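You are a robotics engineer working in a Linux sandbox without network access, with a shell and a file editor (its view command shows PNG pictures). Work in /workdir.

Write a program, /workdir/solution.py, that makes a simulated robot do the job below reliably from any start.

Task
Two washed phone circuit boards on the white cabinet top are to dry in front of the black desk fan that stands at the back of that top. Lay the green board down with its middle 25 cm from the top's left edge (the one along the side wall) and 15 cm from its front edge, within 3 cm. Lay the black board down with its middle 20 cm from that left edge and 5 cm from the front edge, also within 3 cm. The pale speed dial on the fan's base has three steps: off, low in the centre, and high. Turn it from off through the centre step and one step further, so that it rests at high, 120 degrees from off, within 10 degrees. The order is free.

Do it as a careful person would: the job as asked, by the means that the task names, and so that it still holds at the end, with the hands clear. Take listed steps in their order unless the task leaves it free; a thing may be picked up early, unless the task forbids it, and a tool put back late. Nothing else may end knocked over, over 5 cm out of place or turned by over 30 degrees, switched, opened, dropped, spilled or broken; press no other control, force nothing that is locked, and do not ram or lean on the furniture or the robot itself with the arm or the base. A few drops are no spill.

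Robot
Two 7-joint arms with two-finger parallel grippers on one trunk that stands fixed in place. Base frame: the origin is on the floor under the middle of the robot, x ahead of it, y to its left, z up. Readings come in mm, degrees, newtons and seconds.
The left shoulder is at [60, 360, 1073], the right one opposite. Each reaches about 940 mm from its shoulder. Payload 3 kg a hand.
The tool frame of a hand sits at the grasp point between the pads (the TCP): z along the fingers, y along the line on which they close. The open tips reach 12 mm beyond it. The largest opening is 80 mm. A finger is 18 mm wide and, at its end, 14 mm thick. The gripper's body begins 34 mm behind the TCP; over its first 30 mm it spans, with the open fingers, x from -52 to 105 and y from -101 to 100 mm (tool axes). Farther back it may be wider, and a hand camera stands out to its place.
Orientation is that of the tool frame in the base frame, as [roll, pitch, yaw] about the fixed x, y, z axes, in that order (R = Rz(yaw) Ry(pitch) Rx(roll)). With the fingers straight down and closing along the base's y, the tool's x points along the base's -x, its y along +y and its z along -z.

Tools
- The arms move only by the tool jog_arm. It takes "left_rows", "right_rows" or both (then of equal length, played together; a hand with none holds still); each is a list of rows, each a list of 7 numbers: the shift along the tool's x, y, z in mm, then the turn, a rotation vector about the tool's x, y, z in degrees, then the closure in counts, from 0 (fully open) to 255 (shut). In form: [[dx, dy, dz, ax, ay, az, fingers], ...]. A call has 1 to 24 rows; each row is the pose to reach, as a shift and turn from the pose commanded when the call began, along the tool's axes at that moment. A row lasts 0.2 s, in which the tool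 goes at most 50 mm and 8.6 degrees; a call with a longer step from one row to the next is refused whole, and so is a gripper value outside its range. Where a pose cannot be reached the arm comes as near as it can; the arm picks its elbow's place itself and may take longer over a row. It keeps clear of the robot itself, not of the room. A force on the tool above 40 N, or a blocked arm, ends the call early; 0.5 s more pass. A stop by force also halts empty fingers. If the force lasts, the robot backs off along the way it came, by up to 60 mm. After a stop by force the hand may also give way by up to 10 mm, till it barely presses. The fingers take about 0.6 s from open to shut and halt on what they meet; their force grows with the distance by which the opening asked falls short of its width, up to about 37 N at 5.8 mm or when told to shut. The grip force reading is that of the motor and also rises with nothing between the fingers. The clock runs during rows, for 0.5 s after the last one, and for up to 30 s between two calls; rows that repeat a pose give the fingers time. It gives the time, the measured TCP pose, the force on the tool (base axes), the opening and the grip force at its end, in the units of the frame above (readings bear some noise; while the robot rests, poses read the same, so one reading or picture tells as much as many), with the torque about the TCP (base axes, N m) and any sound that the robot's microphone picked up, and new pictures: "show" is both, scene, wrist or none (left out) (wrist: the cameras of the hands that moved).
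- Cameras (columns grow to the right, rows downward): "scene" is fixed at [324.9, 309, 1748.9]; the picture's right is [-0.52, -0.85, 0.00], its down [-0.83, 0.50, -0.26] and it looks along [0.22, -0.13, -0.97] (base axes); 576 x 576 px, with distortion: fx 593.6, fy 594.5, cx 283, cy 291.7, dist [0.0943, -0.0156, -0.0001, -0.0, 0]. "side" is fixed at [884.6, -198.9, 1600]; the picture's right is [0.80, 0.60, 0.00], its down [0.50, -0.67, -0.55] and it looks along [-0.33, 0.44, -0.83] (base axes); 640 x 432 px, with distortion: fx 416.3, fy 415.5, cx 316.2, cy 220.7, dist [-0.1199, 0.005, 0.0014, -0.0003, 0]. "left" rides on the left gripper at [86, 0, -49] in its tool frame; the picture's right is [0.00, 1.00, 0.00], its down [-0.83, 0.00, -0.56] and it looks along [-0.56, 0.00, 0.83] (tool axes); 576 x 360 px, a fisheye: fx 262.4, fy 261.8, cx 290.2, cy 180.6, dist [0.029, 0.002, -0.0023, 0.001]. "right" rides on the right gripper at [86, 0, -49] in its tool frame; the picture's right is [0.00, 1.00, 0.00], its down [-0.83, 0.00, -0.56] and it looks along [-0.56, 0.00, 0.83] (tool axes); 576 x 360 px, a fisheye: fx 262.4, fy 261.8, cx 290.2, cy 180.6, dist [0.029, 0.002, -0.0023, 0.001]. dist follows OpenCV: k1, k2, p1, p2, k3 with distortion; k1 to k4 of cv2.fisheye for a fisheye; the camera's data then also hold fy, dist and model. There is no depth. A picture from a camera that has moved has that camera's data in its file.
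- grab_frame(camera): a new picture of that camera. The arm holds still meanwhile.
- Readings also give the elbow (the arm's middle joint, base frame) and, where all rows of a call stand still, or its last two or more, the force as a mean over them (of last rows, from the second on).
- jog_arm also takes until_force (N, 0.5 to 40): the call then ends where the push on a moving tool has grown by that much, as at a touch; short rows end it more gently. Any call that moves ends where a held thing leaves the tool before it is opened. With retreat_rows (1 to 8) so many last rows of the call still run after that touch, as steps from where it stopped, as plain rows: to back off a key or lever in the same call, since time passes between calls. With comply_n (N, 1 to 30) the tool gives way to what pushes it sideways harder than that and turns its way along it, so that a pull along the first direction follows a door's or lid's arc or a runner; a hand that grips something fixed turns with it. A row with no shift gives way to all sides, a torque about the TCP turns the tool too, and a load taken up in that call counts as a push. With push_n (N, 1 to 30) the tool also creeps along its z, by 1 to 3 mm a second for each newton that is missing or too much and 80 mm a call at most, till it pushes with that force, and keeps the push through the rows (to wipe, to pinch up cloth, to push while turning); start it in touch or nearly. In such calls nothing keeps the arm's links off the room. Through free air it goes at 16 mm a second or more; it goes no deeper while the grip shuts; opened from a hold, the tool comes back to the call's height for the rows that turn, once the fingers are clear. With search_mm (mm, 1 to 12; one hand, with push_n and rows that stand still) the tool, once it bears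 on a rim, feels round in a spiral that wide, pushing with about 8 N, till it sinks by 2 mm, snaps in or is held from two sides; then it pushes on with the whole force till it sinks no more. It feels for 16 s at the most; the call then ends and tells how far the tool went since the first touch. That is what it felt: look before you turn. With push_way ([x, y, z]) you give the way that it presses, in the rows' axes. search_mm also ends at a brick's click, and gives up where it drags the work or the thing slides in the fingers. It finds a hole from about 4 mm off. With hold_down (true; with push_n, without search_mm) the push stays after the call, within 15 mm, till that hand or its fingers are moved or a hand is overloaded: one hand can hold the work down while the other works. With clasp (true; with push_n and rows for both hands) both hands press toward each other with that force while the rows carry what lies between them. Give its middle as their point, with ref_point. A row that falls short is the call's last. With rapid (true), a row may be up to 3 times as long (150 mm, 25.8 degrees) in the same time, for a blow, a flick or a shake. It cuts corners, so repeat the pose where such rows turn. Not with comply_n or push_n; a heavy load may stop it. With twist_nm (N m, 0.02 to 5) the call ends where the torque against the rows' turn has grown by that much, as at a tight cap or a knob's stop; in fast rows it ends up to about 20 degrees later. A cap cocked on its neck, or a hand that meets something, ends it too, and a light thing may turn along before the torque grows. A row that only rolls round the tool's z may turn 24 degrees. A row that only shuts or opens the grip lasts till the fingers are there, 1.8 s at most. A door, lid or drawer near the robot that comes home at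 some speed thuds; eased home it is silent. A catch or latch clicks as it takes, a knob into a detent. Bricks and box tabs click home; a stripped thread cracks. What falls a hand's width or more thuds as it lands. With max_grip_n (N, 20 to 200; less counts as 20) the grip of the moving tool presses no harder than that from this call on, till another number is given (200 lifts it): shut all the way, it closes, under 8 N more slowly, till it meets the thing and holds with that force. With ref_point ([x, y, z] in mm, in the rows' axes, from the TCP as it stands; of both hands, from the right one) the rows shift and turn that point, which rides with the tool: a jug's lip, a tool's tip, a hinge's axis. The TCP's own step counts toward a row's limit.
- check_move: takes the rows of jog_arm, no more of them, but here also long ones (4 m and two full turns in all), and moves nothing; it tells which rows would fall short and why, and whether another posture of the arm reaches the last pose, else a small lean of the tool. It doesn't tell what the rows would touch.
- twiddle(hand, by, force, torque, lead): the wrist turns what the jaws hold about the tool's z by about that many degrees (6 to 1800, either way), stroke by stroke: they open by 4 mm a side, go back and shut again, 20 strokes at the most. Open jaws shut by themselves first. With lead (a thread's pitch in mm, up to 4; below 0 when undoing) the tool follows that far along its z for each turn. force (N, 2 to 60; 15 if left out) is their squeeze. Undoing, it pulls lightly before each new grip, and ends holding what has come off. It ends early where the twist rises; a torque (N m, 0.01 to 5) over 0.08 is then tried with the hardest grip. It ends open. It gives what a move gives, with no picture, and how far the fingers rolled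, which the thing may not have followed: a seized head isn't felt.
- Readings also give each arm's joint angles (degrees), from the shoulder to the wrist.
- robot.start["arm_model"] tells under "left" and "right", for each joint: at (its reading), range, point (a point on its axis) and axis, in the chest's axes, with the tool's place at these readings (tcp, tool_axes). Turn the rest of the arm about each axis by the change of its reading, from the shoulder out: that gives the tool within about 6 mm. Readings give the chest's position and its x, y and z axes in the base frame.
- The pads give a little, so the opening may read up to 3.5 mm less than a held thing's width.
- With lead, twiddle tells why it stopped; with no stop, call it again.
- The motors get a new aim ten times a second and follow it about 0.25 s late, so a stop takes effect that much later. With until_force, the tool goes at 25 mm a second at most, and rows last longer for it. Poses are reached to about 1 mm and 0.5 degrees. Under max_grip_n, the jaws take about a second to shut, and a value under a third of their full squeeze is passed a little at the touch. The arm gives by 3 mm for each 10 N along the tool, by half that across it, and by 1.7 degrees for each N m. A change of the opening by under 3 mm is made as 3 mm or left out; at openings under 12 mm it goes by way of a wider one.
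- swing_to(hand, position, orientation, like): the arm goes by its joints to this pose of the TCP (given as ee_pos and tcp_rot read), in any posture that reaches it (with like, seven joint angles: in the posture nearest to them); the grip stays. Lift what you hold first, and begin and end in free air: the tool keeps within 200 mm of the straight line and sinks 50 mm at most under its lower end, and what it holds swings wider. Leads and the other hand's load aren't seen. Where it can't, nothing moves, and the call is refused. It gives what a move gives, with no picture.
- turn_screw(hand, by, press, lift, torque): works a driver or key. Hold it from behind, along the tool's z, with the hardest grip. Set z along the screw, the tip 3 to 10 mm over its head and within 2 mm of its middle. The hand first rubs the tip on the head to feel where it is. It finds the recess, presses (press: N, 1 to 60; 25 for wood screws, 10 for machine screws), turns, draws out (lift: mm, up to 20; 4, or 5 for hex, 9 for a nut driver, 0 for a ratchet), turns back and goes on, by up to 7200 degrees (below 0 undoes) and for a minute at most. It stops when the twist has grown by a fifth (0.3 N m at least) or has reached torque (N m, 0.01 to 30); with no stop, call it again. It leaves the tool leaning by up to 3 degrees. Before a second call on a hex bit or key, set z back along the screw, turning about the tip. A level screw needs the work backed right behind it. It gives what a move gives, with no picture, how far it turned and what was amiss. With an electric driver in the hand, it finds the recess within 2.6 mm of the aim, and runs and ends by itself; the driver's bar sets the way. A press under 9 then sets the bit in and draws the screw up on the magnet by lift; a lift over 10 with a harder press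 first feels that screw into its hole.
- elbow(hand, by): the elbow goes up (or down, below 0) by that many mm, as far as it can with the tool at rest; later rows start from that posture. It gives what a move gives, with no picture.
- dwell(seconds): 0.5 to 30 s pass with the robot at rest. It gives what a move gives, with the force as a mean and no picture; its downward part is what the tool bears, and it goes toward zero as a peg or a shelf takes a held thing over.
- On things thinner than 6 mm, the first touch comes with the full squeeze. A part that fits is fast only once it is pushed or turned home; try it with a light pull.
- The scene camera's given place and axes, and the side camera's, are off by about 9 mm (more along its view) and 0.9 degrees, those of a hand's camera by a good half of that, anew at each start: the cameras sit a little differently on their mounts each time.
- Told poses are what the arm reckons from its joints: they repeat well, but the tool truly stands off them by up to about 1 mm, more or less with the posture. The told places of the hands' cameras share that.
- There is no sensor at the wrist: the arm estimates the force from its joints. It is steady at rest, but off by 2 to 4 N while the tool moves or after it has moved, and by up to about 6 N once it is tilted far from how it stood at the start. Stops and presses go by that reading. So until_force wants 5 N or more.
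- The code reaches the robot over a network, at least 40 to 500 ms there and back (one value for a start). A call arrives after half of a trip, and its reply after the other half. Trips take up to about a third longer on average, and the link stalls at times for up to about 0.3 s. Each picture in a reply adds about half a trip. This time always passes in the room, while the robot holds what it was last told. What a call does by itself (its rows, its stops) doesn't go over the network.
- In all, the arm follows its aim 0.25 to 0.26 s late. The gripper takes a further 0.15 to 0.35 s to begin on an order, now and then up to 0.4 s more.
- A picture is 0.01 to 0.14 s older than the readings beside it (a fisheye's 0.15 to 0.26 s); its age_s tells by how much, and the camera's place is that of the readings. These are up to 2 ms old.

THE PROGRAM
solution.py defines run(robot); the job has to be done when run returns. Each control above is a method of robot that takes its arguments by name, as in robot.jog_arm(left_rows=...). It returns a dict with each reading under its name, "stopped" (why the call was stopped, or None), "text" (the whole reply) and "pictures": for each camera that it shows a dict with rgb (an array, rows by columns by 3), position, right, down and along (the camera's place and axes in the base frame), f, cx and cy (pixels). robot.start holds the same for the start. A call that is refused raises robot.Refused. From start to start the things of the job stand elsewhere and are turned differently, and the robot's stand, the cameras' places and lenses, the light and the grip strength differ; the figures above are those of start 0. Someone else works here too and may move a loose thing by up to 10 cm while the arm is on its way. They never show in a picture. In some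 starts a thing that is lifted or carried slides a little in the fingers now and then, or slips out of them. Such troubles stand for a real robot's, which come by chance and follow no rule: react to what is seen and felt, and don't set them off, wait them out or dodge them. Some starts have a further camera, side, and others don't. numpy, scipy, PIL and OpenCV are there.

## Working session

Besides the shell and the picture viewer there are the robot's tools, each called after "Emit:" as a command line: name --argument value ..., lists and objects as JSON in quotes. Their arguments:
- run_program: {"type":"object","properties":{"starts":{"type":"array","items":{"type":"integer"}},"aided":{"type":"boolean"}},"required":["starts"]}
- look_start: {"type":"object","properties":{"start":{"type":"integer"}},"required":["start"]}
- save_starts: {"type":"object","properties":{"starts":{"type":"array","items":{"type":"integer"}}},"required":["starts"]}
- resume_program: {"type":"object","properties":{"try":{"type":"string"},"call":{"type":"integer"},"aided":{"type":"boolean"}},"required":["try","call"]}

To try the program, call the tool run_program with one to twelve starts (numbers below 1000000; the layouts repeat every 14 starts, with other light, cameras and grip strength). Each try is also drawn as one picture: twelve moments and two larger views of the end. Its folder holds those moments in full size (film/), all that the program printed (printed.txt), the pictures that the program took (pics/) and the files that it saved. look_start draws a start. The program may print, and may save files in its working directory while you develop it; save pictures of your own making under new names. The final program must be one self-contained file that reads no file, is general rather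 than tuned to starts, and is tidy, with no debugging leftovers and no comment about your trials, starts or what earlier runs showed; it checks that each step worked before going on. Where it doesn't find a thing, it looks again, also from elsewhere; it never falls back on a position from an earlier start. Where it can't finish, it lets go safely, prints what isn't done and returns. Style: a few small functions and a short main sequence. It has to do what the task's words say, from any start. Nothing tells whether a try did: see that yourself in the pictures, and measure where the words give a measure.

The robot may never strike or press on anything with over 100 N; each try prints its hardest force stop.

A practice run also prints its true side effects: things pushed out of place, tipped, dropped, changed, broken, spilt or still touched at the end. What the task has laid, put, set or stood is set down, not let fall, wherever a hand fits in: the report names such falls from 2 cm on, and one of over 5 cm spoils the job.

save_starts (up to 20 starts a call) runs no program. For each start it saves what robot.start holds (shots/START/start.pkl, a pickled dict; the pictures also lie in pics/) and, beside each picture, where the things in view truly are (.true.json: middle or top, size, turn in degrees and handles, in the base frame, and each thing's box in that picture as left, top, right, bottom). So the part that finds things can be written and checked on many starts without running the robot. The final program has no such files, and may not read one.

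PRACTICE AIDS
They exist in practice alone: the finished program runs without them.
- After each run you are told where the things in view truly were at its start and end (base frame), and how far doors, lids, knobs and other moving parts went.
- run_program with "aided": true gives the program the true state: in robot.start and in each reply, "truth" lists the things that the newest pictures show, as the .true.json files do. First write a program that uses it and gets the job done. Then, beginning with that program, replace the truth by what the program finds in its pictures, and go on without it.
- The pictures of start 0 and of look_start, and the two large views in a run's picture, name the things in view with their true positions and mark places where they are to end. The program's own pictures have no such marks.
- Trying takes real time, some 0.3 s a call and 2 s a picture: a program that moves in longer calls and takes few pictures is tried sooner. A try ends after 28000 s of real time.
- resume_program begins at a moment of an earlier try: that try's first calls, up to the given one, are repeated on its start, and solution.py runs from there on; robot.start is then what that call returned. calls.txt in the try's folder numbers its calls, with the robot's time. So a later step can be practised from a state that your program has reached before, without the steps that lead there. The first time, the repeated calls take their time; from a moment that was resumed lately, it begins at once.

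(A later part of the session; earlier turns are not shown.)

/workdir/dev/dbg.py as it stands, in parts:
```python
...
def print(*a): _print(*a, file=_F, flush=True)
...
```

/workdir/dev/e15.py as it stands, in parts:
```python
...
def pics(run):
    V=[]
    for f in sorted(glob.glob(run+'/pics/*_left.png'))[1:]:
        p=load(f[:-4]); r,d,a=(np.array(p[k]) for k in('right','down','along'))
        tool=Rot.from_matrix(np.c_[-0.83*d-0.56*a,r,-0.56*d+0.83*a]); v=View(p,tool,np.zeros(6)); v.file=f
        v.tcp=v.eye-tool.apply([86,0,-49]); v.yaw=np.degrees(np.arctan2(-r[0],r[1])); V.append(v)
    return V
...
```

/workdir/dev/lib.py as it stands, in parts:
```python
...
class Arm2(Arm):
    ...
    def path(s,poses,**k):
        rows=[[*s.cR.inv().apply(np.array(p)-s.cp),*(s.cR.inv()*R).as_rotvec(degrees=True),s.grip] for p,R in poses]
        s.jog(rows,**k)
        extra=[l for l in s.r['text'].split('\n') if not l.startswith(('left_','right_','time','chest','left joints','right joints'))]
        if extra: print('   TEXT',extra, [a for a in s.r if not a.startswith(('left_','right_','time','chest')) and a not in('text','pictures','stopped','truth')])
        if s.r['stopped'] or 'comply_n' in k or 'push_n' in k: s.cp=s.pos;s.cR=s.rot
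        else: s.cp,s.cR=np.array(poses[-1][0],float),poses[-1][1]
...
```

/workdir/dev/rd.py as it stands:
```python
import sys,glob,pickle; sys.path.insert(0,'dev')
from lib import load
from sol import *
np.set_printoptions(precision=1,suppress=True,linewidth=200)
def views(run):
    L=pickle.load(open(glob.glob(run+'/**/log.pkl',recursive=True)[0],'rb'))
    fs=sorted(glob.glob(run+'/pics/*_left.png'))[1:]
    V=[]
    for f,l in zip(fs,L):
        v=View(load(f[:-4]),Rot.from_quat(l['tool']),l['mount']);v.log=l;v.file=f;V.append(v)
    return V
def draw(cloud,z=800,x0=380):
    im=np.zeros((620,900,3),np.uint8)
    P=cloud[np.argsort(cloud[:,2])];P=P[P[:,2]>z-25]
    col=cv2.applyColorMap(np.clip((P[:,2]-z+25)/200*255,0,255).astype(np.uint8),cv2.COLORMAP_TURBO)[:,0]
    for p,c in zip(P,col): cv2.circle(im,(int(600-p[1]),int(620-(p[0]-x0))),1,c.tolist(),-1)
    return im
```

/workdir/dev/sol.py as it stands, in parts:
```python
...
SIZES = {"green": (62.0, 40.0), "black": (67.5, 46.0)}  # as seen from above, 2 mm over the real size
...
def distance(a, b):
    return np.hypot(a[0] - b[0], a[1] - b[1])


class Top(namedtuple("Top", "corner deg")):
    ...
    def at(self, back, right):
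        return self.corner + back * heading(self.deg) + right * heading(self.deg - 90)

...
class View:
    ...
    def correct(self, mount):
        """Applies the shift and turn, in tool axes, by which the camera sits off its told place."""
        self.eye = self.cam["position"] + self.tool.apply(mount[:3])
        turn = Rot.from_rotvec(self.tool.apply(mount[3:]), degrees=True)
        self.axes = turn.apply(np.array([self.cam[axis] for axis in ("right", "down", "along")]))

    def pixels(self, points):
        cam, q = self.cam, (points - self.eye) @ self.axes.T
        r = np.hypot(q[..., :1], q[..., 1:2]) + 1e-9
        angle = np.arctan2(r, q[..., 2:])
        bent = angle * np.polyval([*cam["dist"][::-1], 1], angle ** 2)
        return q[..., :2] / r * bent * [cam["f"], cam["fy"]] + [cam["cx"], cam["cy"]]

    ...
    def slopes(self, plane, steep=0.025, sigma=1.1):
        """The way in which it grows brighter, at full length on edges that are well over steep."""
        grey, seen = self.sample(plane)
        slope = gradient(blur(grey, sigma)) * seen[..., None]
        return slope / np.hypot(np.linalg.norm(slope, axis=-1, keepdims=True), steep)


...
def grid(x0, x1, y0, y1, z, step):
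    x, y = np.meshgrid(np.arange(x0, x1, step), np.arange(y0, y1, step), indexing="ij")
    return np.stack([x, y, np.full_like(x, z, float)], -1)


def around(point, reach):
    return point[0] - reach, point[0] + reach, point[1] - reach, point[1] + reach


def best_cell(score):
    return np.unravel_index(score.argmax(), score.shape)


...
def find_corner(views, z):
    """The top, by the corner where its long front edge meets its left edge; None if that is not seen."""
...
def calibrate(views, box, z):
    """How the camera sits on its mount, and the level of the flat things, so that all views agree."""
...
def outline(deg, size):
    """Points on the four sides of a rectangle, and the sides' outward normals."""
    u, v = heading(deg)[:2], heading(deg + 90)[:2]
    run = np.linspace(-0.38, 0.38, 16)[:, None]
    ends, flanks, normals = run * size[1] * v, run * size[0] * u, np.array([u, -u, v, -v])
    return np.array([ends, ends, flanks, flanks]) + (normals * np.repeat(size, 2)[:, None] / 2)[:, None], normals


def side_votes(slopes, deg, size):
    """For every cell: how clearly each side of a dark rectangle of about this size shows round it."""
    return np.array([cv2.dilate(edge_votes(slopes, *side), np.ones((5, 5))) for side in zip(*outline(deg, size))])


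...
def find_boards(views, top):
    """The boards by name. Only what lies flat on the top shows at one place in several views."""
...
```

Emit:
run_program --starts '[34,35,36,37,38,39,40]'

```text
start 34: the program ran to its end; ended at 600 s after 245 calls; force stops 0; side effects: none; picture: runs/019_start34/film.png
truly, at the start (base frame, mm): water-damaged green board middle [662.0, 131.0, 802.0], turned 178.0 degrees; spares cabinet top top [600.0, 190.0, 800.0], turned -90.0 degrees; water-damaged black board middle [540.0, 101.0, 802.0], turned 26.0 degrees; desk fan speed dial middle [787.0, 353.0, 847.0], turned to 0.0 degrees (shut 0.0, open 120.0); clear beaker middle [545.0, -95.0, 853.0], turned -90.0 degrees; bath start key middle [679.0, -26.0, 850.0], slid to -0.0 (shut 0.0, open 2.0); bath lid middle [758.0, 0.0, 915.0], turned to -0.0 degrees (shut 0.0, open 105.0); grey tool pot middle [650.0, -110.0, 840.0], turned -90.0 degrees; antistatic brush middle [468.0, -1.0, 804.0], turned -86.0 degrees; spray bottle trigger middle [568.0, 484.0, 1025.0], turned to -0.0 degrees (shut 0.0, open 20.0); ultrasonic bath middle [752.0, 0.0, 855.0], turned -90.0 degrees; flux remover spray middle [580.0, 450.0, 935.0], turned -70.0 degrees; blue opening pick middle [579.0, -214.0, 750.0], turned -100.0 degrees; blue opening pick middle [538.0, -215.0, 750.0], turned -81.0 degrees; blue opening pick middle [619.0, -214.0, 750.0], turned -95.0 degrees; batteries drawer middle [614.0, 8.0, 677.0], slid to 0.0 (shut 0.0, open 340.0)
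truly, at the end (base frame, mm): water-damaged green board middle [598.0, 283.0, 802.0], turned -35.0 degrees; spares cabinet top top [600.0, 190.0, 800.0], turned -90.0 degrees; water-damaged black board middle [498.0, 333.0, 802.0], turned 35.0 degrees; desk fan speed dial middle [788.0, 352.0, 847.0], turned to 120.0 degrees (shut 0.0, open 120.0); spray bottle trigger middle [568.0, 484.0, 1025.0], turned to -0.0 degrees (shut 0.0, open 20.0); desk fan vanes middle [815.0, 360.0, 1065.0], turned to 267484.8 degrees (shut 0.0, open 180.0); bath lid middle [758.0, 0.0, 915.0], turned to -0.0 degrees (shut 0.0, open 105.0); warmer switch middle [537.0, -436.0, 783.0], slid to -0.0 (shut 0.0, open 16.0); clear beaker middle [545.0, -95.0, 853.0], turned -90.0 degrees; bath start key middle [679.0, -26.0, 850.0], slid to -0.0 (shut 0.0, open 2.0); antistatic brush middle [468.0, -1.0, 804.0], turned -86.0 degrees; screen warmer middle [620.0, -370.0, 785.0], turned -90.0 degrees; flux remover spray middle [580.0, 450.0, 935.0], turned -70.0 degrees; blue opening pick middle [538.0, -215.0, 750.0], turned -81.0 degrees
truly, parts that move: desk fan speed dial turns from 0 (shut) to 120 (open) degrees: 0 at the start, 0 to 120 on the way, 120 at the end; bath start key slides from 0 (shut) to 2 (open) mm: -0 at the start, -0 to -0 on the way, -0 at the end; bath lid turns from 0 (shut) to 105 (open) degrees: -0 at the start, -0 to -0 on the way, -0 at the end; spray bottle trigger turns from 0 (shut) to 20 (open) degrees: -0 at the start, -0 to -0 on the way, -0 at the end; batteries drawer slides from 0 (shut) to 340 (open) mm: 0 at the start, 0 to 0 on the way, 0 at the end; warmer switch slides from 0 (shut) to 16 (open) mm: -0 at the start, -0 to -0 on the way, -0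 at the end; desk fan vanes turns from 0 (shut) to 180 (open) degrees: 0 at the start, 0 to 267485 on the way, 267485 at the end; dial turns from 0 (shut) to 355 (open) degrees: 0 at the start, 0 to 0 on the way, 0 at the end
Looking again: the green board is no longer where it was.
Looking again: the green board is no longer where it was.
Looking again: the green board is no longer where it was.
Looking again: the green board is no longer where it was.
Looking again: the green board is no longer where it was.
Looking again: the green board is no longer where it was.
Looking again: the green board is no longer where it was.
Both boards are laid and the dial is at high.

start 35: the program ran to its end; ended at 446 s after 184 calls; force stops 0; side effects: none; picture: runs/019_start35/film.png
truly, at the start (base frame, mm): water-damaged green board middle [648.0, 173.0, 802.0], turned -94.0 degrees; spares cabinet top top [600.0, 190.0, 800.0], turned -90.0 degrees; water-damaged black board middle [544.0, 136.0, 802.0], turned 175.0 degrees; desk fan speed dial middle [787.0, 353.0, 847.0], turned to 0.0 degrees (shut 0.0, open 120.0); spray bottle trigger middle [567.0, 484.0, 1025.0], turned to -0.0 degrees (shut 0.0, open 20.0); flux remover spray middle [580.0, 450.0, 935.0], turned -70.0 degrees; clear beaker middle [545.0, -95.0, 853.0], turned -90.0 degrees; antistatic brush middle [468.0, -1.0, 804.0], turned -86.0 degrees; bath start key middle [679.0, -26.0, 850.0], slid to -0.0 (shut 0.0, open 2.0); bath lid middle [758.0, 0.0, 915.0], turned to -0.0 degrees (shut 0.0, open 105.0); grey tool pot middle [650.0, -110.0, 840.0], turned -90.0 degrees; ultrasonic bath middle [752.0, 0.0, 855.0], turned -90.0 degrees; desk fan vanes middle [815.0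, 360.0, 1065.0], turned to 0.0 degrees (shut 0.0, open 180.0); blue opening pick middle [538.0, -215.0, 750.0], turned -81.0 degrees; blue opening pick middle [579.0, -214.0, 750.0], turned -100.0 degrees; blue opening pick middle [619.0, -214.0, 750.0], turned -95.0 degrees
truly, at the end (base frame, mm): water-damaged green board middle [596.0, 280.0, 802.0], turned -25.0 degrees; spares cabinet top top [600.0, 190.0, 800.0], turned -90.0 degrees; water-damaged black board middle [497.0, 332.0, 802.0], turned -155.0 degrees; desk fan speed dial middle [787.0, 353.0, 847.0], turned to 120.0 degrees (shut 0.0, open 120.0); spray bottle trigger middle [567.0, 484.0, 1025.0], turned to -0.0 degrees (shut 0.0, open 20.0); desk fan vanes middle [815.0, 360.0, 1065.0], turned to 317101.8 degrees (shut 0.0, open 180.0); bath lid middle [758.0, 0.0, 915.0], turned to -0.0 degrees (shut 0.0, open 105.0); warmer switch middle [537.0, -436.0, 783.0], slid to -0.0 (shut 0.0, open 16.0); clear beaker middle [545.0, -95.0, 853.0], turned -90.0 degrees; bath start key middle [679.0, -26.0, 850.0], slid to -0.0 (shut 0.0, open 2.0); antistatic brush middle [468.0, -1.0, 804.0], turned -86.0 degrees; screen warmer middle [620.0, -370.0, 785.0], turned -90.0 degrees; blue opening pick middle [538.0, -215.0, 750.0], turned -81.0 degrees; flux remover spray middle [580.0, 450.0, 935.0], turned -70.0 degrees
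truly, parts that move: desk fan speed dial turns from 0 (shut) to 120 (open) degrees: 0 at the start, 0 to 120 on the way, 120 at the end; spray bottle trigger turns from 0 (shut) to 20 (open) degrees: -0 at the start, -0 to -0 on the way, -0 at the end; bath start key slides from 0 (shut) to 2 (open) mm: -0 at the start, -0 to -0 on the way, -0 at the end; bath lid turns from 0 (shut) to 105 (open) degrees: -0 at the start, -0 to -0 on the way, -0 at the end; desk fan vanes turns from 0 (shut) to 180 (open) degrees: 0 at the start, 0 to 317102 on the way, 317102 at the end; warmer switch slides from 0 (shut) to 16 (open) mm: -0 at the start, -0 to -0 on the way, -0 at the end; dial turns from 0 (shut) to 355 (open) degrees: 0 at the start, 0 to 0 on the way, 0 at the end; batteries drawer slides from 0 (shut) to 340 (open) mm: 0 at the start, 0 to 0 on the way, 0 at the end
Looking again: stopped in row 5 (left hand): the held thing left the tool; the commanded pose is now the measured one.
Looking again: stopped in row 4 (left hand): the held thing left the tool; the commanded pose is now the measured one.
Looking again: stopped in row 4 (left hand): the held thing left the tool; the commanded pose is now the measured one.
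Both boards are laid and the dial is at high.

start 36: the program ran to its end; ended at 282 s after 140 calls; force stops 0; side effects: none; picture: runs/019_start36/film.png
truly, at the start (base frame, mm): water-damaged green board middle [686.0, 111.0, 802.0], turned 20.0 degrees; spares cabinet top top [650.0, 190.0, 800.0], turned -90.0 degrees; water-damaged black board middle [549.0, 132.0, 802.0], turned -60.0 degrees; desk fan speed dial middle [837.0, 353.0, 847.0], turned to 0.0 degrees (shut 0.0, open 120.0); spray bottle trigger middle [617.0, 484.0, 1025.0], turned to -0.0 degrees (shut 0.0, open 20.0); flux remover spray middle [630.0, 450.0, 935.0], turned -70.0 degrees; antistatic brush middle [518.0, -1.0, 804.0], turned -86.0 degrees; clear beaker middle [595.0, -95.0, 853.0], turned -90.0 degrees; desk fan vanes middle [865.0, 360.0, 1065.0], turned to 0.0 degrees (shut 0.0, open 180.0); grey tool pot middle [700.0, -110.0, 840.0], turned -90.0 degrees; bath start key middle [729.0, -26.0, 850.0], slid to -0.0 (shut 0.0, open 2.0); blue opening pick middle [588.0, -215.0, 750.0], turned -81.0 degrees; desk fan middle [905.0, 371.0, 999.0], turned -75.0 degrees; blue opening pick middle [629.0, -214.0, 750.0], turned -100.0 degrees; bath lid middle [808.0, 0.0, 915.0], turned to -0.0 degrees (shut 0.0, open 105.0); blue opening pick middle [669.0, -214.0, 750.0], turned -95.0 degrees
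truly, at the end (base frame, mm): water-damaged green board middle [645.0, 284.0, 802.0], turned 45.0 degrees; spares cabinet top top [650.0, 190.0, 800.0], turned -90.0 degrees; water-damaged black board middle [544.0, 335.0, 802.0], turned 15.0 degrees; desk fan speed dial middle [837.0, 353.0, 847.0], turned to 120.0 degrees (shut 0.0, open 120.0); spray bottle trigger middle [617.0, 484.0, 1025.0], turned to -0.0 degrees (shut 0.0, open 20.0); desk fan vanes middle [864.0, 360.0, 1065.0], turned to 240916.5 degrees (shut 0.0, open 180.0); bath lid middle [808.0, 0.0, 915.0], turned to -0.0 degrees (shut 0.0, open 105.0); bath start key middle [729.0, -26.0, 850.0], slid to -0.0 (shut 0.0, open 2.0); clear beaker middle [595.0, -95.0, 853.0], turned -90.0 degrees; antistatic brush middle [518.0, -1.0, 804.0], turned -86.0 degrees; warmer switch middle [587.0, -436.0, 783.0], slid to -0.0 (shut 0.0, open 16.0); flux remover spray middle [630.0, 450.0, 935.0], turned -70.0 degrees
truly, parts that move: desk fan speed dial turns from 0 (shut) to 120 (open) degrees: 0 at the start, 0 to 120 on the way, 120 at the end; spray bottle trigger turns from 0 (shut) to 20 (open) degrees: -0 at the start, -0 to -0 on the way, -0 at the end; desk fan vanes turns from 0 (shut) to 180 (open) degrees: 0 at the start, 0 to 240916 on the way, 240916 at the end; bath start key slides from 0 (shut) to 2 (open) mm: -0 at the start, -0 to -0 on the way, -0 at the end; bath lid turns from 0 (shut) to 105 (open) degrees: -0 at the start, -0 to -0 on the way, -0 at the end; warmer switch slides from 0 (shut) to 16 (open) mm: -0 at the start, -0 to -0 on the way, -0 at the end; dial turns from 0 (shut) to 355 (open) degrees: 0 at the start, 0 to 0 on the way, 0 at the end; batteries drawer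 slides from 0 (shut) to 340 (open) mm: 0 at the start, 0 to 0 on the way, 0 at the end
Both boards are laid and the dial is at high.

start 37: the program ran to its end; ended at 383 s after 179 calls; force stops 0; side effects: none; picture: runs/019_start37/film.png
truly, at the start (base frame, mm): water-damaged green board middle [607.0, 75.0, 802.0], turned 114.0 degrees; spares cabinet top top [600.0, 190.0, 800.0], turned -90.0 degrees; water-damaged black board middle [502.0, 113.0, 802.0], turned -145.0 degrees; desk fan speed dial middle [787.0, 353.0, 847.0], turned to 0.0 degrees (shut 0.0, open 120.0); spray bottle trigger middle [567.0, 484.0, 1025.0], turned to -0.0 degrees (shut 0.0, open 20.0); flux remover spray middle [580.0, 450.0, 935.0], turned -70.0 degrees; clear beaker middle [545.0, -95.0, 853.0], turned -90.0 degrees; antistatic brush middle [468.0, -1.0, 804.0], turned -86.0 degrees; grey tool pot middle [650.0, -110.0, 840.0], turned -90.0 degrees; bath start key middle [679.0, -26.0, 850.0], slid to -0.0 (shut 0.0, open 2.0); blue opening pick middle [538.0, -215.0, 750.0], turned -81.0 degrees; bath lid middle [758.0, 0.0, 915.0], turned to -0.0 degrees (shut 0.0, open 105.0); blue opening pick middle [579.0, -214.0, 750.0], turned -100.0 degrees; blue opening pick middle [619.0, -214.0, 750.0], turned -95.0 degrees; ultrasonic bath middle [752.0, 0.0, 855.0], turned -90.0 degrees; desk fan vanes middle [815.0, 360.0, 1065.0], turned to 0.0 degrees (shut 0.0, open 180.0)
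truly, at the end (base frame, mm): water-damaged green board middle [596.0, 281.0, 802.0], turned 135.0 degrees; spares cabinet top top [600.0, 190.0, 800.0], turned -90.0 degrees; water-damaged black board middle [495.0, 331.0, 802.0], turned -75.0 degrees; desk fan speed dial middle [787.0, 353.0, 847.0], turned to 120.0 degrees (shut 0.0, open 120.0); spray bottle trigger middle [567.0, 484.0, 1025.0], turned to -0.0 degrees (shut 0.0, open 20.0); desk fan vanes middle [814.0, 360.0, 1065.0], turned to 273532.9 degrees (shut 0.0, open 180.0); bath lid middle [758.0, 0.0, 915.0], turned to -0.0 degrees (shut 0.0, open 105.0); warmer switch middle [537.0, -436.0, 783.0], slid to -0.0 (shut 0.0, open 16.0); bath start key middle [679.0, -26.0, 850.0], slid to -0.0 (shut 0.0, open 2.0); clear beaker middle [545.0, -95.0, 853.0], turned -90.0 degrees; antistatic brush middle [468.0, -1.0, 804.0], turned -86.0 degrees; screen warmer middle [620.0, -370.0, 785.0], turned -90.0 degrees; blue opening pick middle [538.0, -215.0, 750.0], turned -81.0 degrees; flux remover spray middle [580.0, 450.0, 935.0], turned -70.0 degrees; ultrasonic bath middle [752.0, 0.0, 855.0], turned -90.0 degrees
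truly, parts that move: desk fan speed dial turns from 0 (shut) to 120 (open) degrees: 0 at the start, 0 to 120 on the way, 120 at the end; spray bottle trigger turns from 0 (shut) to 20 (open) degrees: -0 at the start, -0 to -0 on the way, -0 at the end; bath start key slides from 0 (shut) to 2 (open) mm: -0 at the start, -0 to -0 on the way, -0 at the end; bath lid turns from 0 (shut) to 105 (open) degrees: -0 at the start, -0 to -0 on the way, -0 at the end; desk fan vanes turns from 0 (shut) to 180 (open) degrees: 0 at the start, 0 to 273533 on the way, 273533 at the end; warmer switch slides from 0 (shut) to 16 (open) mm: -0 at the start, -0 to -0 on the way, -0 at the end; dial turns from 0 (shut) to 355 (open) degrees: 0 at the start, 0 to 0 on the way, 0 at the end; batteries drawer slides from 0 (shut) to 340 (open) mm: 0 at the start, 0 to 0 on the way, 0 at the end
Looking again: the black board is no longer where it was.
Looking again: stopped in row 6 (left hand): the held thing left the tool; the commanded pose is now the measured one.
Both boards are laid and the dial is at high.

start 38: the program ran to its end; ended at 297 s after 141 calls; force stops 0; side effects: none; picture: runs/019_start38/film.png
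truly, at the start (base frame, mm): water-damaged green board middle [653.0, 126.0, 802.0], turned 56.0 degrees; spares cabinet top top [600.0, 190.0, 800.0], turned -90.0 degrees; water-damaged black board middle [555.0, 129.0, 802.0], turned 55.0 degrees; desk fan speed dial middle [787.0, 353.0, 847.0], turned to 0.0 degrees (shut 0.0, open 120.0); spray bottle trigger middle [568.0, 484.0, 1025.0], turned to -0.0 degrees (shut 0.0, open 20.0); bath lid middle [758.0, 0.0, 915.0], turned to -0.0 degrees (shut 0.0, open 105.0); bath start key middle [679.0, -26.0, 850.0], slid to -0.0 (shut 0.0, open 2.0); clear beaker middle [545.0, -95.0, 853.0], turned -90.0 degrees; flux remover spray middle [580.0, 450.0, 935.0], turned -70.0 degrees; grey tool pot middle [650.0, -110.0, 840.0], turned -90.0 degrees; antistatic brush middle [468.0, -1.0, 804.0], turned -86.0 degrees; ultrasonic bath middle [752.0, 0.0, 855.0], turned -90.0 degrees; yellow microfibre cloth middle [774.0, 182.0, 801.0], its own corners [[701.0, 252.0, 804.0], [705.0, 115.0, 801.0], [842.0, 114.0, 804.0], [839.0, 252.0, 801.0]], 100% lying open; batteries drawer middle [614.0, 8.0, 677.0], slid to 0.0 (shut 0.0, open 340.0); blue opening pick middle [579.0, -214.0, 750.0], turned -100.0 degrees; blue opening pick middle [538.0, -215.0, 750.0], turned -81.0 degrees
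truly, at the end (base frame, mm): water-damaged green board middle [597.0, 282.0, 802.0], turned 45.0 degrees; spares cabinet top top [600.0, 190.0, 800.0], turned -90.0 degrees; water-damaged black board middle [498.0, 333.0, 802.0], turned 105.0 degrees; desk fan speed dial middle [787.0, 353.0, 847.0], turned to 120.0 degrees (shut 0.0, open 120.0); spray bottle trigger middle [568.0, 484.0, 1025.0], turned to -0.0 degrees (shut 0.0, open 20.0); desk fan vanes middle [815.0, 360.0, 1065.0], turned to 264490.5 degrees (shut 0.0, open 180.0); bath lid middle [758.0, 0.0, 915.0], turned to -0.0 degrees (shut 0.0, open 105.0); warmer switch middle [537.0, -436.0, 783.0], slid to -0.0 (shut 0.0, open 16.0); clear beaker middle [545.0, -95.0, 853.0], turned -90.0 degrees; bath start key middle [679.0, -26.0, 850.0], slid to -0.0 (shut 0.0, open 2.0); antistatic brush middle [468.0, -1.0, 804.0], turned -86.0 degrees; screen warmer middle [620.0, -370.0, 785.0], turned -90.0 degrees; flux remover spray middle [580.0, 450.0, 935.0], turned -70.0 degrees; blue opening pick middle [538.0, -215.0, 750.0], turned -81.0 degrees
truly, parts that move: desk fan speed dial turns from 0 (shut) to 120 (open) degrees: 0 at the start, 0 to 120 on the way, 120 at the end; spray bottle trigger turns from 0 (shut) to 20 (open) degrees: -0 at the start, -0 to -0 on the way, -0 at the end; bath lid turns from 0 (shut) to 105 (open) degrees: -0 at the start, -0 to -0 on the way, -0 at the end; bath start key slides from 0 (shut) to 2 (open) mm: -0 at the start, -0 to -0 on the way, -0 at the end; batteries drawer slides from 0 (shut) to 340 (open) mm: 0 at the start, 0 to 0 on the way, 0 at the end; warmer switch slides from 0 (shut) to 16 (open) mm: -0 at the start, -0 to -0 on the way, -0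 at the end; desk fan vanes turns from 0 (shut) to 180 (open) degrees: 0 at the start, 0 to 264490 on the way, 264490 at the end; dial turns from 0 (shut) to 355 (open) degrees: 0 at the start, 0 to 0 on the way, 0 at the end
Both boards are laid and the dial is at high.

start 39: the program ran to its end; ended at 277 s after 140 calls; force stops 0; side effects: none; picture: runs/019_start39/film.png
truly, at the start (base frame, mm): water-damaged green board middle [619.0, 120.0, 802.0], turned -90.0 degrees; spares cabinet top top [600.0, 190.0, 800.0], turned -90.0 degrees; water-damaged black board middle [549.0, 89.0, 802.0], turned 121.0 degrees; desk fan speed dial middle [787.0, 353.0, 847.0], turned to 0.0 degrees (shut 0.0, open 120.0); bath start key middle [679.0, -26.0, 850.0], slid to -0.0 (shut 0.0, open 2.0); bath lid middle [758.0, 0.0, 915.0], turned to -0.0 degrees (shut 0.0, open 105.0); clear beaker middle [545.0, -95.0, 853.0], turned -90.0 degrees; spray bottle trigger middle [567.0, 484.0, 1025.0], turned to -0.0 degrees (shut 0.0, open 20.0); grey tool pot middle [650.0, -110.0, 840.0], turned -90.0 degrees; flux remover spray middle [580.0, 450.0, 935.0], turned -70.0 degrees; ultrasonic bath middle [752.0, 0.0, 855.0], turned -90.0 degrees; antistatic brush middle [468.0, -1.0, 804.0], turned -86.0 degrees; yellow microfibre cloth middle [774.0, 182.0, 801.0], its own corners [[701.0, 252.0, 804.0], [705.0, 115.0, 801.0], [842.0, 115.0, 804.0], [839.0, 252.0, 801.0]], 100% lying open; batteries drawer middle [614.0, 8.0, 677.0], slid to 0.0 (shut 0.0, open 340.0); blue opening pick middle [579.0, -214.0, 750.0], turned -100.0 degrees; blue opening pick middle [619.0, -214.0, 750.0], turned -95.0 degrees
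truly, at the end (base frame, mm): water-damaged green board middle [595.0, 280.0, 802.0], turned -45.0 degrees; spares cabinet top top [600.0, 190.0, 800.0], turned -90.0 degrees; water-damaged black board middle [495.0, 329.0, 802.0], turned -165.0 degrees; desk fan speed dial middle [787.0, 353.0, 847.0], turned to 120.0 degrees (shut 0.0, open 120.0); spray bottle trigger middle [567.0, 484.0, 1025.0], turned to -0.0 degrees (shut 0.0, open 20.0); desk fan vanes middle [815.0, 360.0, 1065.0], turned to 255868.9 degrees (shut 0.0, open 180.0); bath lid middle [758.0, 0.0, 915.0], turned to -0.0 degrees (shut 0.0, open 105.0); warmer switch middle [537.0, -436.0, 783.0], slid to -0.0 (shut 0.0, open 16.0); bath start key middle [679.0, -26.0, 850.0], slid to -0.0 (shut 0.0, open 2.0); clear beaker middle [545.0, -95.0, 853.0], turned -90.0 degrees; antistatic brush middle [468.0, -1.0, 804.0], turned -86.0 degrees; screen warmer middle [620.0, -370.0, 785.0], turned -90.0 degrees; blue opening pick middle [538.0, -215.0, 750.0], turned -81.0 degrees; flux remover spray middle [580.0, 450.0, 935.0], turned -70.0 degrees
truly, parts that move: desk fan speed dial turns from 0 (shut) to 120 (open) degrees: 0 at the start, 0 to 120 on the way, 120 at the end; bath start key slides from 0 (shut) to 2 (open) mm: -0 at the start, -0 to -0 on the way, -0 at the end; bath lid turns from 0 (shut) to 105 (open) degrees: -0 at the start, -0 to -0 on the way, -0 at the end; spray bottle trigger turns from 0 (shut) to 20 (open) degrees: -0 at the start, -0 to -0 on the way, -0 at the end; batteries drawer slides from 0 (shut) to 340 (open) mm: 0 at the start, 0 to 0 on the way, 0 at the end; desk fan vanes turns from 0 (shut) to 180 (open) degrees: 0 at the start, 0 to 255869 on the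 way, 255869 at the end; warmer switch slides from 0 (shut) to 16 (open) mm: -0 at the start, -0 to -0 on the way, -0 at the end; dial turns from 0 (shut) to 355 (open) degrees: 0 at the start, 0 to 0 on the way, 0 at the end
Both boards are laid and the dial is at high.

start 40: the program ran to its end; ended at 294 s after 140 calls; force stops 0; side effects: none; picture: runs/019_start40/film.png
truly, at the start (base frame, mm): water-damaged green board middle [660.0, 153.0, 802.0], turned 18.0 degrees; spares cabinet top top [600.0, 190.0, 800.0], turned -90.0 degrees; water-damaged black board middle [536.0, 145.0, 802.0], turned 173.0 degrees; desk fan speed dial middle [787.0, 353.0, 847.0], turned to 0.0 degrees (shut 0.0, open 120.0); bath lid middle [758.0, 0.0, 915.0], turned to -0.0 degrees (shut 0.0, open 105.0); spray bottle trigger middle [567.0, 484.0, 1025.0], turned to -0.0 degrees (shut 0.0, open 20.0); bath start key middle [679.0, -26.0, 850.0], slid to -0.0 (shut 0.0, open 2.0); flux remover spray middle [580.0, 450.0, 935.0], turned -70.0 degrees; ultrasonic bath middle [752.0, 0.0, 855.0], turned -90.0 degrees; grey tool pot middle [650.0, -110.0, 840.0], turned -90.0 degrees; clear beaker middle [545.0, -95.0, 853.0], turned -90.0 degrees; antistatic brush middle [468.0, -1.0, 804.0], turned -86.0 degrees; yellow microfibre cloth middle [774.0, 182.0, 801.0], its own corners [[701.0, 252.0, 804.0], [705.0, 115.0, 801.0], [842.0, 115.0, 804.0], [839.0, 252.0, 801.0]], 100% lying open; dial middle [900.0, 165.0, 848.0], turned to 0.0 degrees (shut 0.0, open 355.0); desk fan vanes middle [815.0, 360.0, 1065.0], turned to 0.0 degrees (shut 0.0, open 180.0); bath cleaning tablet middle [917.0, 67.0, 807.0], turned -90.0 degrees
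truly, at the end (base frame, mm): water-damaged green board middle [596.0, 283.0, 802.0], turned 145.0 degrees; spares cabinet top top [600.0, 190.0, 800.0], turned -90.0 degrees; water-damaged black board middle [497.0, 333.0, 802.0], turned -166.0 degrees; desk fan speed dial middle [787.0, 353.0, 847.0], turned to 120.0 degrees (shut 0.0, open 120.0); spray bottle trigger middle [567.0, 484.0, 1025.0], turned to -0.0 degrees (shut 0.0, open 20.0); desk fan vanes middle [814.0, 360.0, 1065.0], turned to 258354.7 degrees (shut 0.0, open 180.0); bath lid middle [758.0, 0.0, 915.0], turned to -0.0 degrees (shut 0.0, open 105.0); warmer switch middle [537.0, -436.0, 783.0], slid to -0.0 (shut 0.0, open 16.0); clear beaker middle [545.0, -95.0, 853.0], turned -90.0 degrees; bath start key middle [679.0, -26.0, 850.0], slid to -0.0 (shut 0.0, open 2.0); antistatic brush middle [468.0, -1.0, 804.0], turned -86.0 degrees; screen warmer middle [620.0, -370.0, 785.0], turned -90.0 degrees; flux remover spray middle [580.0, 450.0, 935.0], turned -70.0 degrees; blue opening pick middle [538.0, -215.0, 750.0], turned -81.0 degrees
truly, parts that move: desk fan speed dial turns from 0 (shut) to 120 (open) degrees: 0 at the start, 0 to 120 on the way, 120 at the end; bath lid turns from 0 (shut) to 105 (open) degrees: -0 at the start, -0 to -0 on the way, -0 at the end; spray bottle trigger turns from 0 (shut) to 20 (open) degrees: -0 at the start, -0 to -0 on the way, -0 at the end; bath start key slides from 0 (shut) to 2 (open) mm: -0 at the start, -0 to -0 on the way, -0 at the end; dial turns from 0 (shut) to 355 (open) degrees: 0 at the start, 0 to 0 on the way, 0 at the end; desk fan vanes turns from 0 (shut) to 180 (open) degrees: 0 at the start, 0 to 258355 on the way,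 258355 at the end; warmer switch slides from 0 (shut) to 16 (open) mm: -0 at the start, -0 to -0 on the way, -0 at the end; batteries drawer slides from 0 (shut) to 340 (open) mm: 0 at the start, 0 to 0 on the way, 0 at the end
Both boards are laid and the dial is at high.
```

```bash
cd /workdir; ls runs/019_start34 runs/019_start34/pics | head -120; cut -c1-220 runs/019_start34/calls.txt | sed -n 1,75p; cat dev/e15.py
```

```text
runs/019_start34:
calls.txt
film
film.png
pics
printed.txt
solution.py

runs/019_start34/pics:
000_left.json
000_left.png
000_right.json
000_right.png
000_scene.json
000_scene.png
000_side.json
000_side.png
006_left.json
006_left.png
008_left.json
008_left.png
011_left.json
011_left.png
013_left.json
013_left.png
016_left.json
016_left.png
018_left.json
018_left.png
021_left.json
021_left.png
023_left.json
023_left.png
030_left.json
030_left.png
032_left.json
032_left.png
034_left.json
034_left.png
037_left.json
037_left.png
043_left.json
043_left.png
066_left.json
066_left.png
068_left.json
068_left.png
071_left.json
071_left.png
073_left.json
073_left.png
079_left.json
079_left.png
085_left.json
085_left.png
087_left.json
087_left.png
089_left.json
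089_left.png
091_left.json
091_left.png
097_left.json
097_left.png
103_left.json
103_left.png
105_left.json
105_left.png
107_left.json
107_left.png
109_left.json
109_left.png
115_left.json
115_left.png
120_left.json
120_left.png
122_left.json
122_left.png
125_left.json
125_left.png
127_left.json
127_left.png
132_left.json
132_left.png
138_left.json
138_left.png
140_left.json
140_left.png
142_left.json
142_left.png
145_left.json
145_left.png
150_left.json
150_left.png
156_left.json
156_left.png
158_left.json
158_left.png
160_left.json
160_left.png
162_left.json
162_left.png
167_left.json
167_left.png
173_left.json
173_left.png
175_left.json
175_left.png
177_left.json
177_left.png
179_left.json
179_left.png
184_left.json
184_left.png
190_left.json
190_left.png
192_left.json
192_left.png
194_left.json
194_left.png
196_left.json
1 3.4 s jog_arm
2 5.2 s jog_arm
3 6.9 s swing_to
4 8.1 s jog_arm
5 8.4 s grab_frame
6 9.9 s jog_arm
7 10.2 s grab_frame
8 11.9 s jog_arm
9 12.1 s grab_frame
10 13.7 s jog_arm
11 13.9 s grab_frame
12 17.6 s jog_arm
13 17.9 s grab_frame
14 21.1 s jog_arm
15 21.4 s grab_frame
16 24.7 s jog_arm
17 24.9 s grab_frame
18 28.6 s jog_arm
19 28.8 s grab_frame
20 32.3 s jog_arm
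21 34.6 s jog_arm
22 37.8 s swing_to
23 39.0 s jog_arm
24 39.2 s grab_frame
25 40.7 s jog_arm
26 41.0 s grab_frame
27 42.7 s jog_arm
28 43.0 s grab_frame
29 44.5 s jog_arm
30 44.8 s grab_frame
31 57.5 s jog_arm
32 59.1 s swing_to
33 69.3 s jog_arm
34 69.6 s grab_frame
35 72.0 s jog_arm
36 75.2 s jog_arm
37 76.6 s jog_arm
38 77.6 s elbow
39 80.2 s jog_arm
40 81.3 s elbow
41 82.7 s jog_arm
42 83.8 s elbow
43 86.3 s jog_arm
44 87.4 s elbow
45 89.8 s jog_arm
46 92.9 s jog_arm
47 95.5 s jog_arm
48 97.8 s jog_arm
49 100.6 s jog_arm
50 102.3 s swing_to
51 103.4 s jog_arm
52 103.7 s grab_frame
53 105.2 s jog_arm
54 105.5 s grab_frame
55 107.4 s jog_arm
56 107.6 s grab_frame
57 109.1 s jog_arm
58 109.4 s grab_frame
59 122.2 s jog_arm
60 125.3 s swing_to
61 135.5 s jog_arm
62 135.8 s grab_frame
63 138.3 s jog_arm
64 141.1 s jog_arm
65 144.4 s swing_to
66 145.6 s jog_arm
67 145.9 s grab_frame
68 147.4 s jog_arm
69 147.6 s grab_frame
70 149.4 s jog_arm
71 149.6 s grab_frame
72 151.1 s jog_arm
73 151.4 s grab_frame
74 164.8 s jog_arm
75 168.1 s swing_to
import sys,glob,json; sys.path.insert(0,'dev')
from lib import load
from rd import *
def pics(run):
    V=[]
    for f in sorted(glob.glob(run+'/pics/*_left.png'))[1:]:
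        p=load(f[:-4]); r,d,a=(np.array(p[k]) for k in('right','down','along'))
        tool=Rot.from_matrix(np.c_[-0.83*d-0.56*a,r,-0.56*d+0.83*a]); v=View(p,tool,np.zeros(6)); v.file=f
        v.tcp=v.eye-tool.apply([86,0,-49]); v.yaw=np.degrees(np.arctan2(-r[0],r[1])); V.append(v)
    return V
if __name__=='__main__':
    V=pics('runs/018_start29')
    print([(i,v.tcp.round().astype(int).tolist(),round(v.yaw)) for i,v in enumerate(V) if v.tcp[2]<900])
    m,z=calibrate(V[4:8]+V[:4],around((580,130),200),798)
    for v in V: v.correct(m)
    im=draw(np.concatenate([stereo(V[i:i+4]) for i in (0,8,13)]))
    pose=V[17].tcp; y=V[17].yaw
    for (a0,l0,_),(a1,l1,_) in HAND_BOXES:
        P=[pose[:3]+a*heading(y)+l*heading(y+90) for a,l in ((a0,l0),(a0,l1),(a1,l1),(a1,l0))]
        cv2.polylines(im,[np.int32([(600-p[1],620-(p[0]-380)) for p in P])],True,(255,255,255))
    cv2.circle(im,(695,455),43,(0,0,255))
    im=cv2.resize(im[250:580,400:800],None,fx=1.5,fy=1.5)
    a=cv2.resize(cv2.imread(V[13].file)[0:220,60:330][::-1,::-1],None,fx=2.25,fy=2.25,interpolation=cv2.INTER_CUBIC)
    cv2.imwrite('dev/o.png',np.hstack([im,a]))
```

View /workdir/runs/019_start34/film.png

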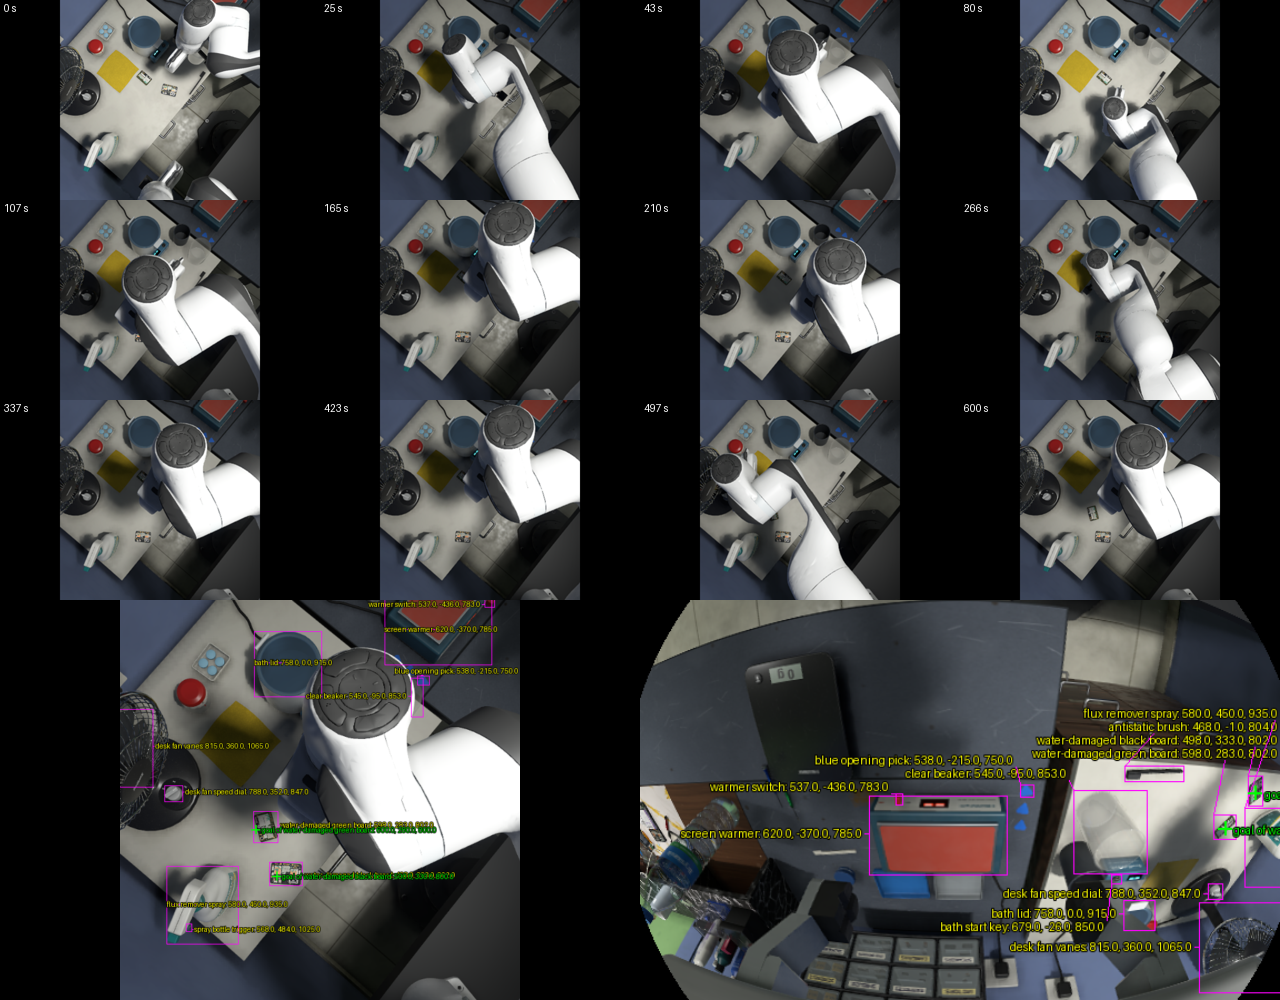

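```bash
cd /workdir && cat > dev/e18.py <<'E'
import sys; sys.path.insert(0,'dev')
from e15 import *
V=pics('runs/019_start34')
m,z=calibrate(V[4:8]+V[:4],around((580,130),200),798)
print(m.round(2),z)
for v in V: v.correct(m)
top=find_corner(V[:4],z-3); print(top)
ims=[]
for i,v in enumerate(V):
    if v.tcp[2]<900:
        B=find_boards(V[i-4:i],top)
        b=min(B.values(),key=lambda b:distance(b.xy,v.tcp))
        plane = grid(*around(b.xy, 60), top.z + 3, 1.0)
        sv=side_votes(v.slopes(plane), b.deg, SIZES[b.name])
        w=sv[:,58:63,58:63]; k=best_cell(w.mean(0))
        print(i,v.file[-12:],v.tcp.round(),round(v.yaw),b.name,b.xy.round(1),b.deg,'score',w.mean(0).max().round(2),w[:,k[0],k[1]].round(2),'best',sv.mean(0).max().round(2),np.subtract(best_cell(sv.mean(0)),60))
        im=cv2.imread(v.file)
        pts,_=outline(b.deg,SIZES[b.name])
        for p in v.pixels(np.c_[pts.reshape(-1,2)+b.xy,np.full(64,top.z+3)]): cv2.circle(im,tuple(np.int32(p)),1,(0,0,255),-1)
        ims.append(im[:,110:470])
while len(ims)%3: ims.append(ims[0]*0)
cv2.imwrite('dev/o.png',np.vstack([np.hstack(ims[i:i+3]) for i in range(0,len(ims),3)]))
E
python3 dev/e18.py
```

```text
[ 0.9 -6.  -7.8 -0.2 -0.3  0.2] 800.4615240603907
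Top(corner=array([446.9, 532.5, 797.5]), deg=np.float64(0.0))
12 043_left.png [539. 103. 822.] 27 black [539.1 101.9] 27.0 score 0.96 [0.9 1.  1.  0.9] best 0.96 [1 1]
17 079_left.png [661. 130. 822.] -93 green [661.9 129.8] 177.5 score 0.57 [0.1 1.  0.2 1. ] best 0.67 [3 4]
22 097_left.png [662. 138. 823.] -92 green [662.  130.3] 178.5 score 0.68 [0.6 0.9 0.2 1. ] best 0.7 [3 1]
27 115_left.png [662. 123. 822.] -91 green [662.1 130. ] -1.5 score 0.56 [1.  0.  1.  0.3] best 0.64 [3 4]
32 132_left.png [660. 130. 822.] -92 green [661.6 130. ] 177.5 score 0.61 [0.2 1.  0.3 1. ] best 0.69 [3 1]
37 150_left.png [662. 139. 822.] -92 green [662.2 130.6] 177.5 score 0.62 [0.3 0.9 0.3 1. ] best 0.66 [3 1]
42 167_left.png [661. 122. 821.] -90 green [661.6 130.4] -0.5 score 0.54 [ 1.  -0.2  1.   0.4] best 0.69 [4 3]
47 184_left.png [661. 131. 822.] -94 green [661.8 130. ] 176.0 score 0.67 [0.4 1.  0.3 1. ] best 0.68 [-2  5]
52 201_left.png [662. 140. 822.] -92 green [662.  130.7] -2.0 score 0.72 [0.9 0.6 1.  0.4] best 0.72 [2 2]
```

View /workdir/dev/o.png

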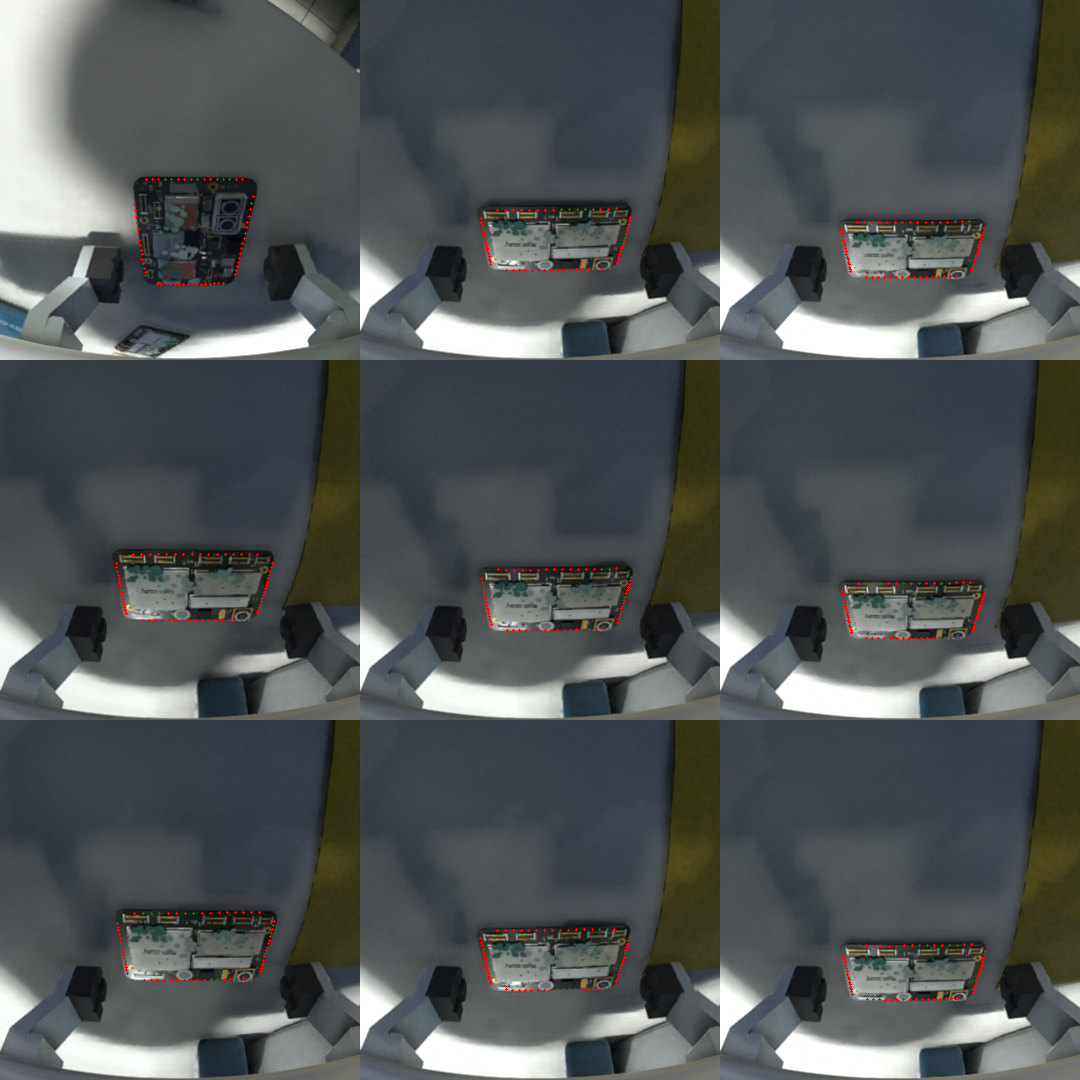

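```bash
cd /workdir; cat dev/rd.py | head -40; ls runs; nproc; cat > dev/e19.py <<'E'
import sys,pickle,re; sys.path.insert(0,'dev')
from e15 import *
from multiprocessing import Pool
def one(run):
    try:
        V=pics(run)
        z0=798
        top=find_corner(V[:4],z0)
        m,z=calibrate(V[4:8]+V[:4],around(top.at(130,400),200),z0)
        for v in V: v.correct(m)
        top=find_corner(V[:4],z-3)
    except Exception as e:
        print(run,'skip',repr(e)); return []
    out=[]
    for i,v in enumerate(V):
        if v.tcp[2]<840 and i>=12 and all(u.tcp[2]>1150 for u in V[i-4:i]):
            B=find_boards(V[i-4:i],top)
            if not B: continue
            b=min(B.values(),key=lambda b:distance(b.xy,v.tcp))
            if distance(b.xy,v.tcp)>20: continue
            N=find_boards(V[i+1:i+5],top) if len(V)>=i+5 else {}
            out.append(dict(run=run,i=i,view=v,survey=V[i-4:i],board=b,top=top,next=N.get(b.name)))
    return out
if __name__=='__main__':
    cv2.setNumThreads(1)
    runs=sorted(r for r in glob.glob('runs/0*_start*') if int(r[5:8])>=7)
    with Pool() as p: C=sum(p.map(one,runs,1),[])
    pickle.dump(C,open('/tmp/hov.pkl','wb')); print(len(C))
E
timeout 560 python3 dev/e19.py
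```

```text
import sys,glob,pickle; sys.path.insert(0,'dev')
from lib import load
from sol import *
np.set_printoptions(precision=1,suppress=True,linewidth=200)
def views(run):
    L=pickle.load(open(glob.glob(run+'/**/log.pkl',recursive=True)[0],'rb'))
    fs=sorted(glob.glob(run+'/pics/*_left.png'))[1:]
    V=[]
    for f,l in zip(fs,L):
        v=View(load(f[:-4]),Rot.from_quat(l['tool']),l['mount']);v.log=l;v.file=f;V.append(v)
    return V
def draw(cloud,z=800,x0=380):
    im=np.zeros((620,900,3),np.uint8)
    P=cloud[np.argsort(cloud[:,2])];P=P[P[:,2]>z-25]
    col=cv2.applyColorMap(np.clip((P[:,2]-z+25)/200*255,0,255).astype(np.uint8),cv2.COLORMAP_TURBO)[:,0]
    for p,c in zip(P,col): cv2.circle(im,(int(600-p[1]),int(620-(p[0]-x0))),1,c.tolist(),-1)
    return im
002_start5
003_start5
004_start3
005_start0
005_start1
005_start10
005_start11
005_start13
005_start17
005_start2
005_start4
005_start6
005_start7
005_start8
005_start9
006_start0
007_start0
008_start0
009_start0
010_start0
011_start1
011_start2
011_start3
011_start4
011_start5
012_start3
012_start4
012_start6
012_start7
012_start8
013_start7
014_start10
014_start11
014_start12
014_start13
014_start9
015_start9
016_start0
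016_start10
016_start17
016_start9
017_start20
017_start21
017_start22
017_start23
017_start24
017_start25
017_start26
018_start27
018_start28
018_start29
018_start30
018_start31
018_start32
018_start33
019_start34
019_start35
019_start36
019_start37
019_start38
019_start39
019_start40
2
```

```bash
cd /workdir && ls -la /tmp/hov.pkl; ps aux | grep e19 | head -3; (nohup python3 dev/e19.py > /tmp/e19.log 2>&1; echo done >> /tmp/e19.log) 
```

```text
agent     4559  0.0  0.0   4320  2632 ?        S    23:10   0:00 grep e19
Still running in the background as job /tmp/bash_jobs.1000/431fa0f6f436 (pid 4555).ls: cannot access '/tmp/hov.pkl': No such file or directory
```

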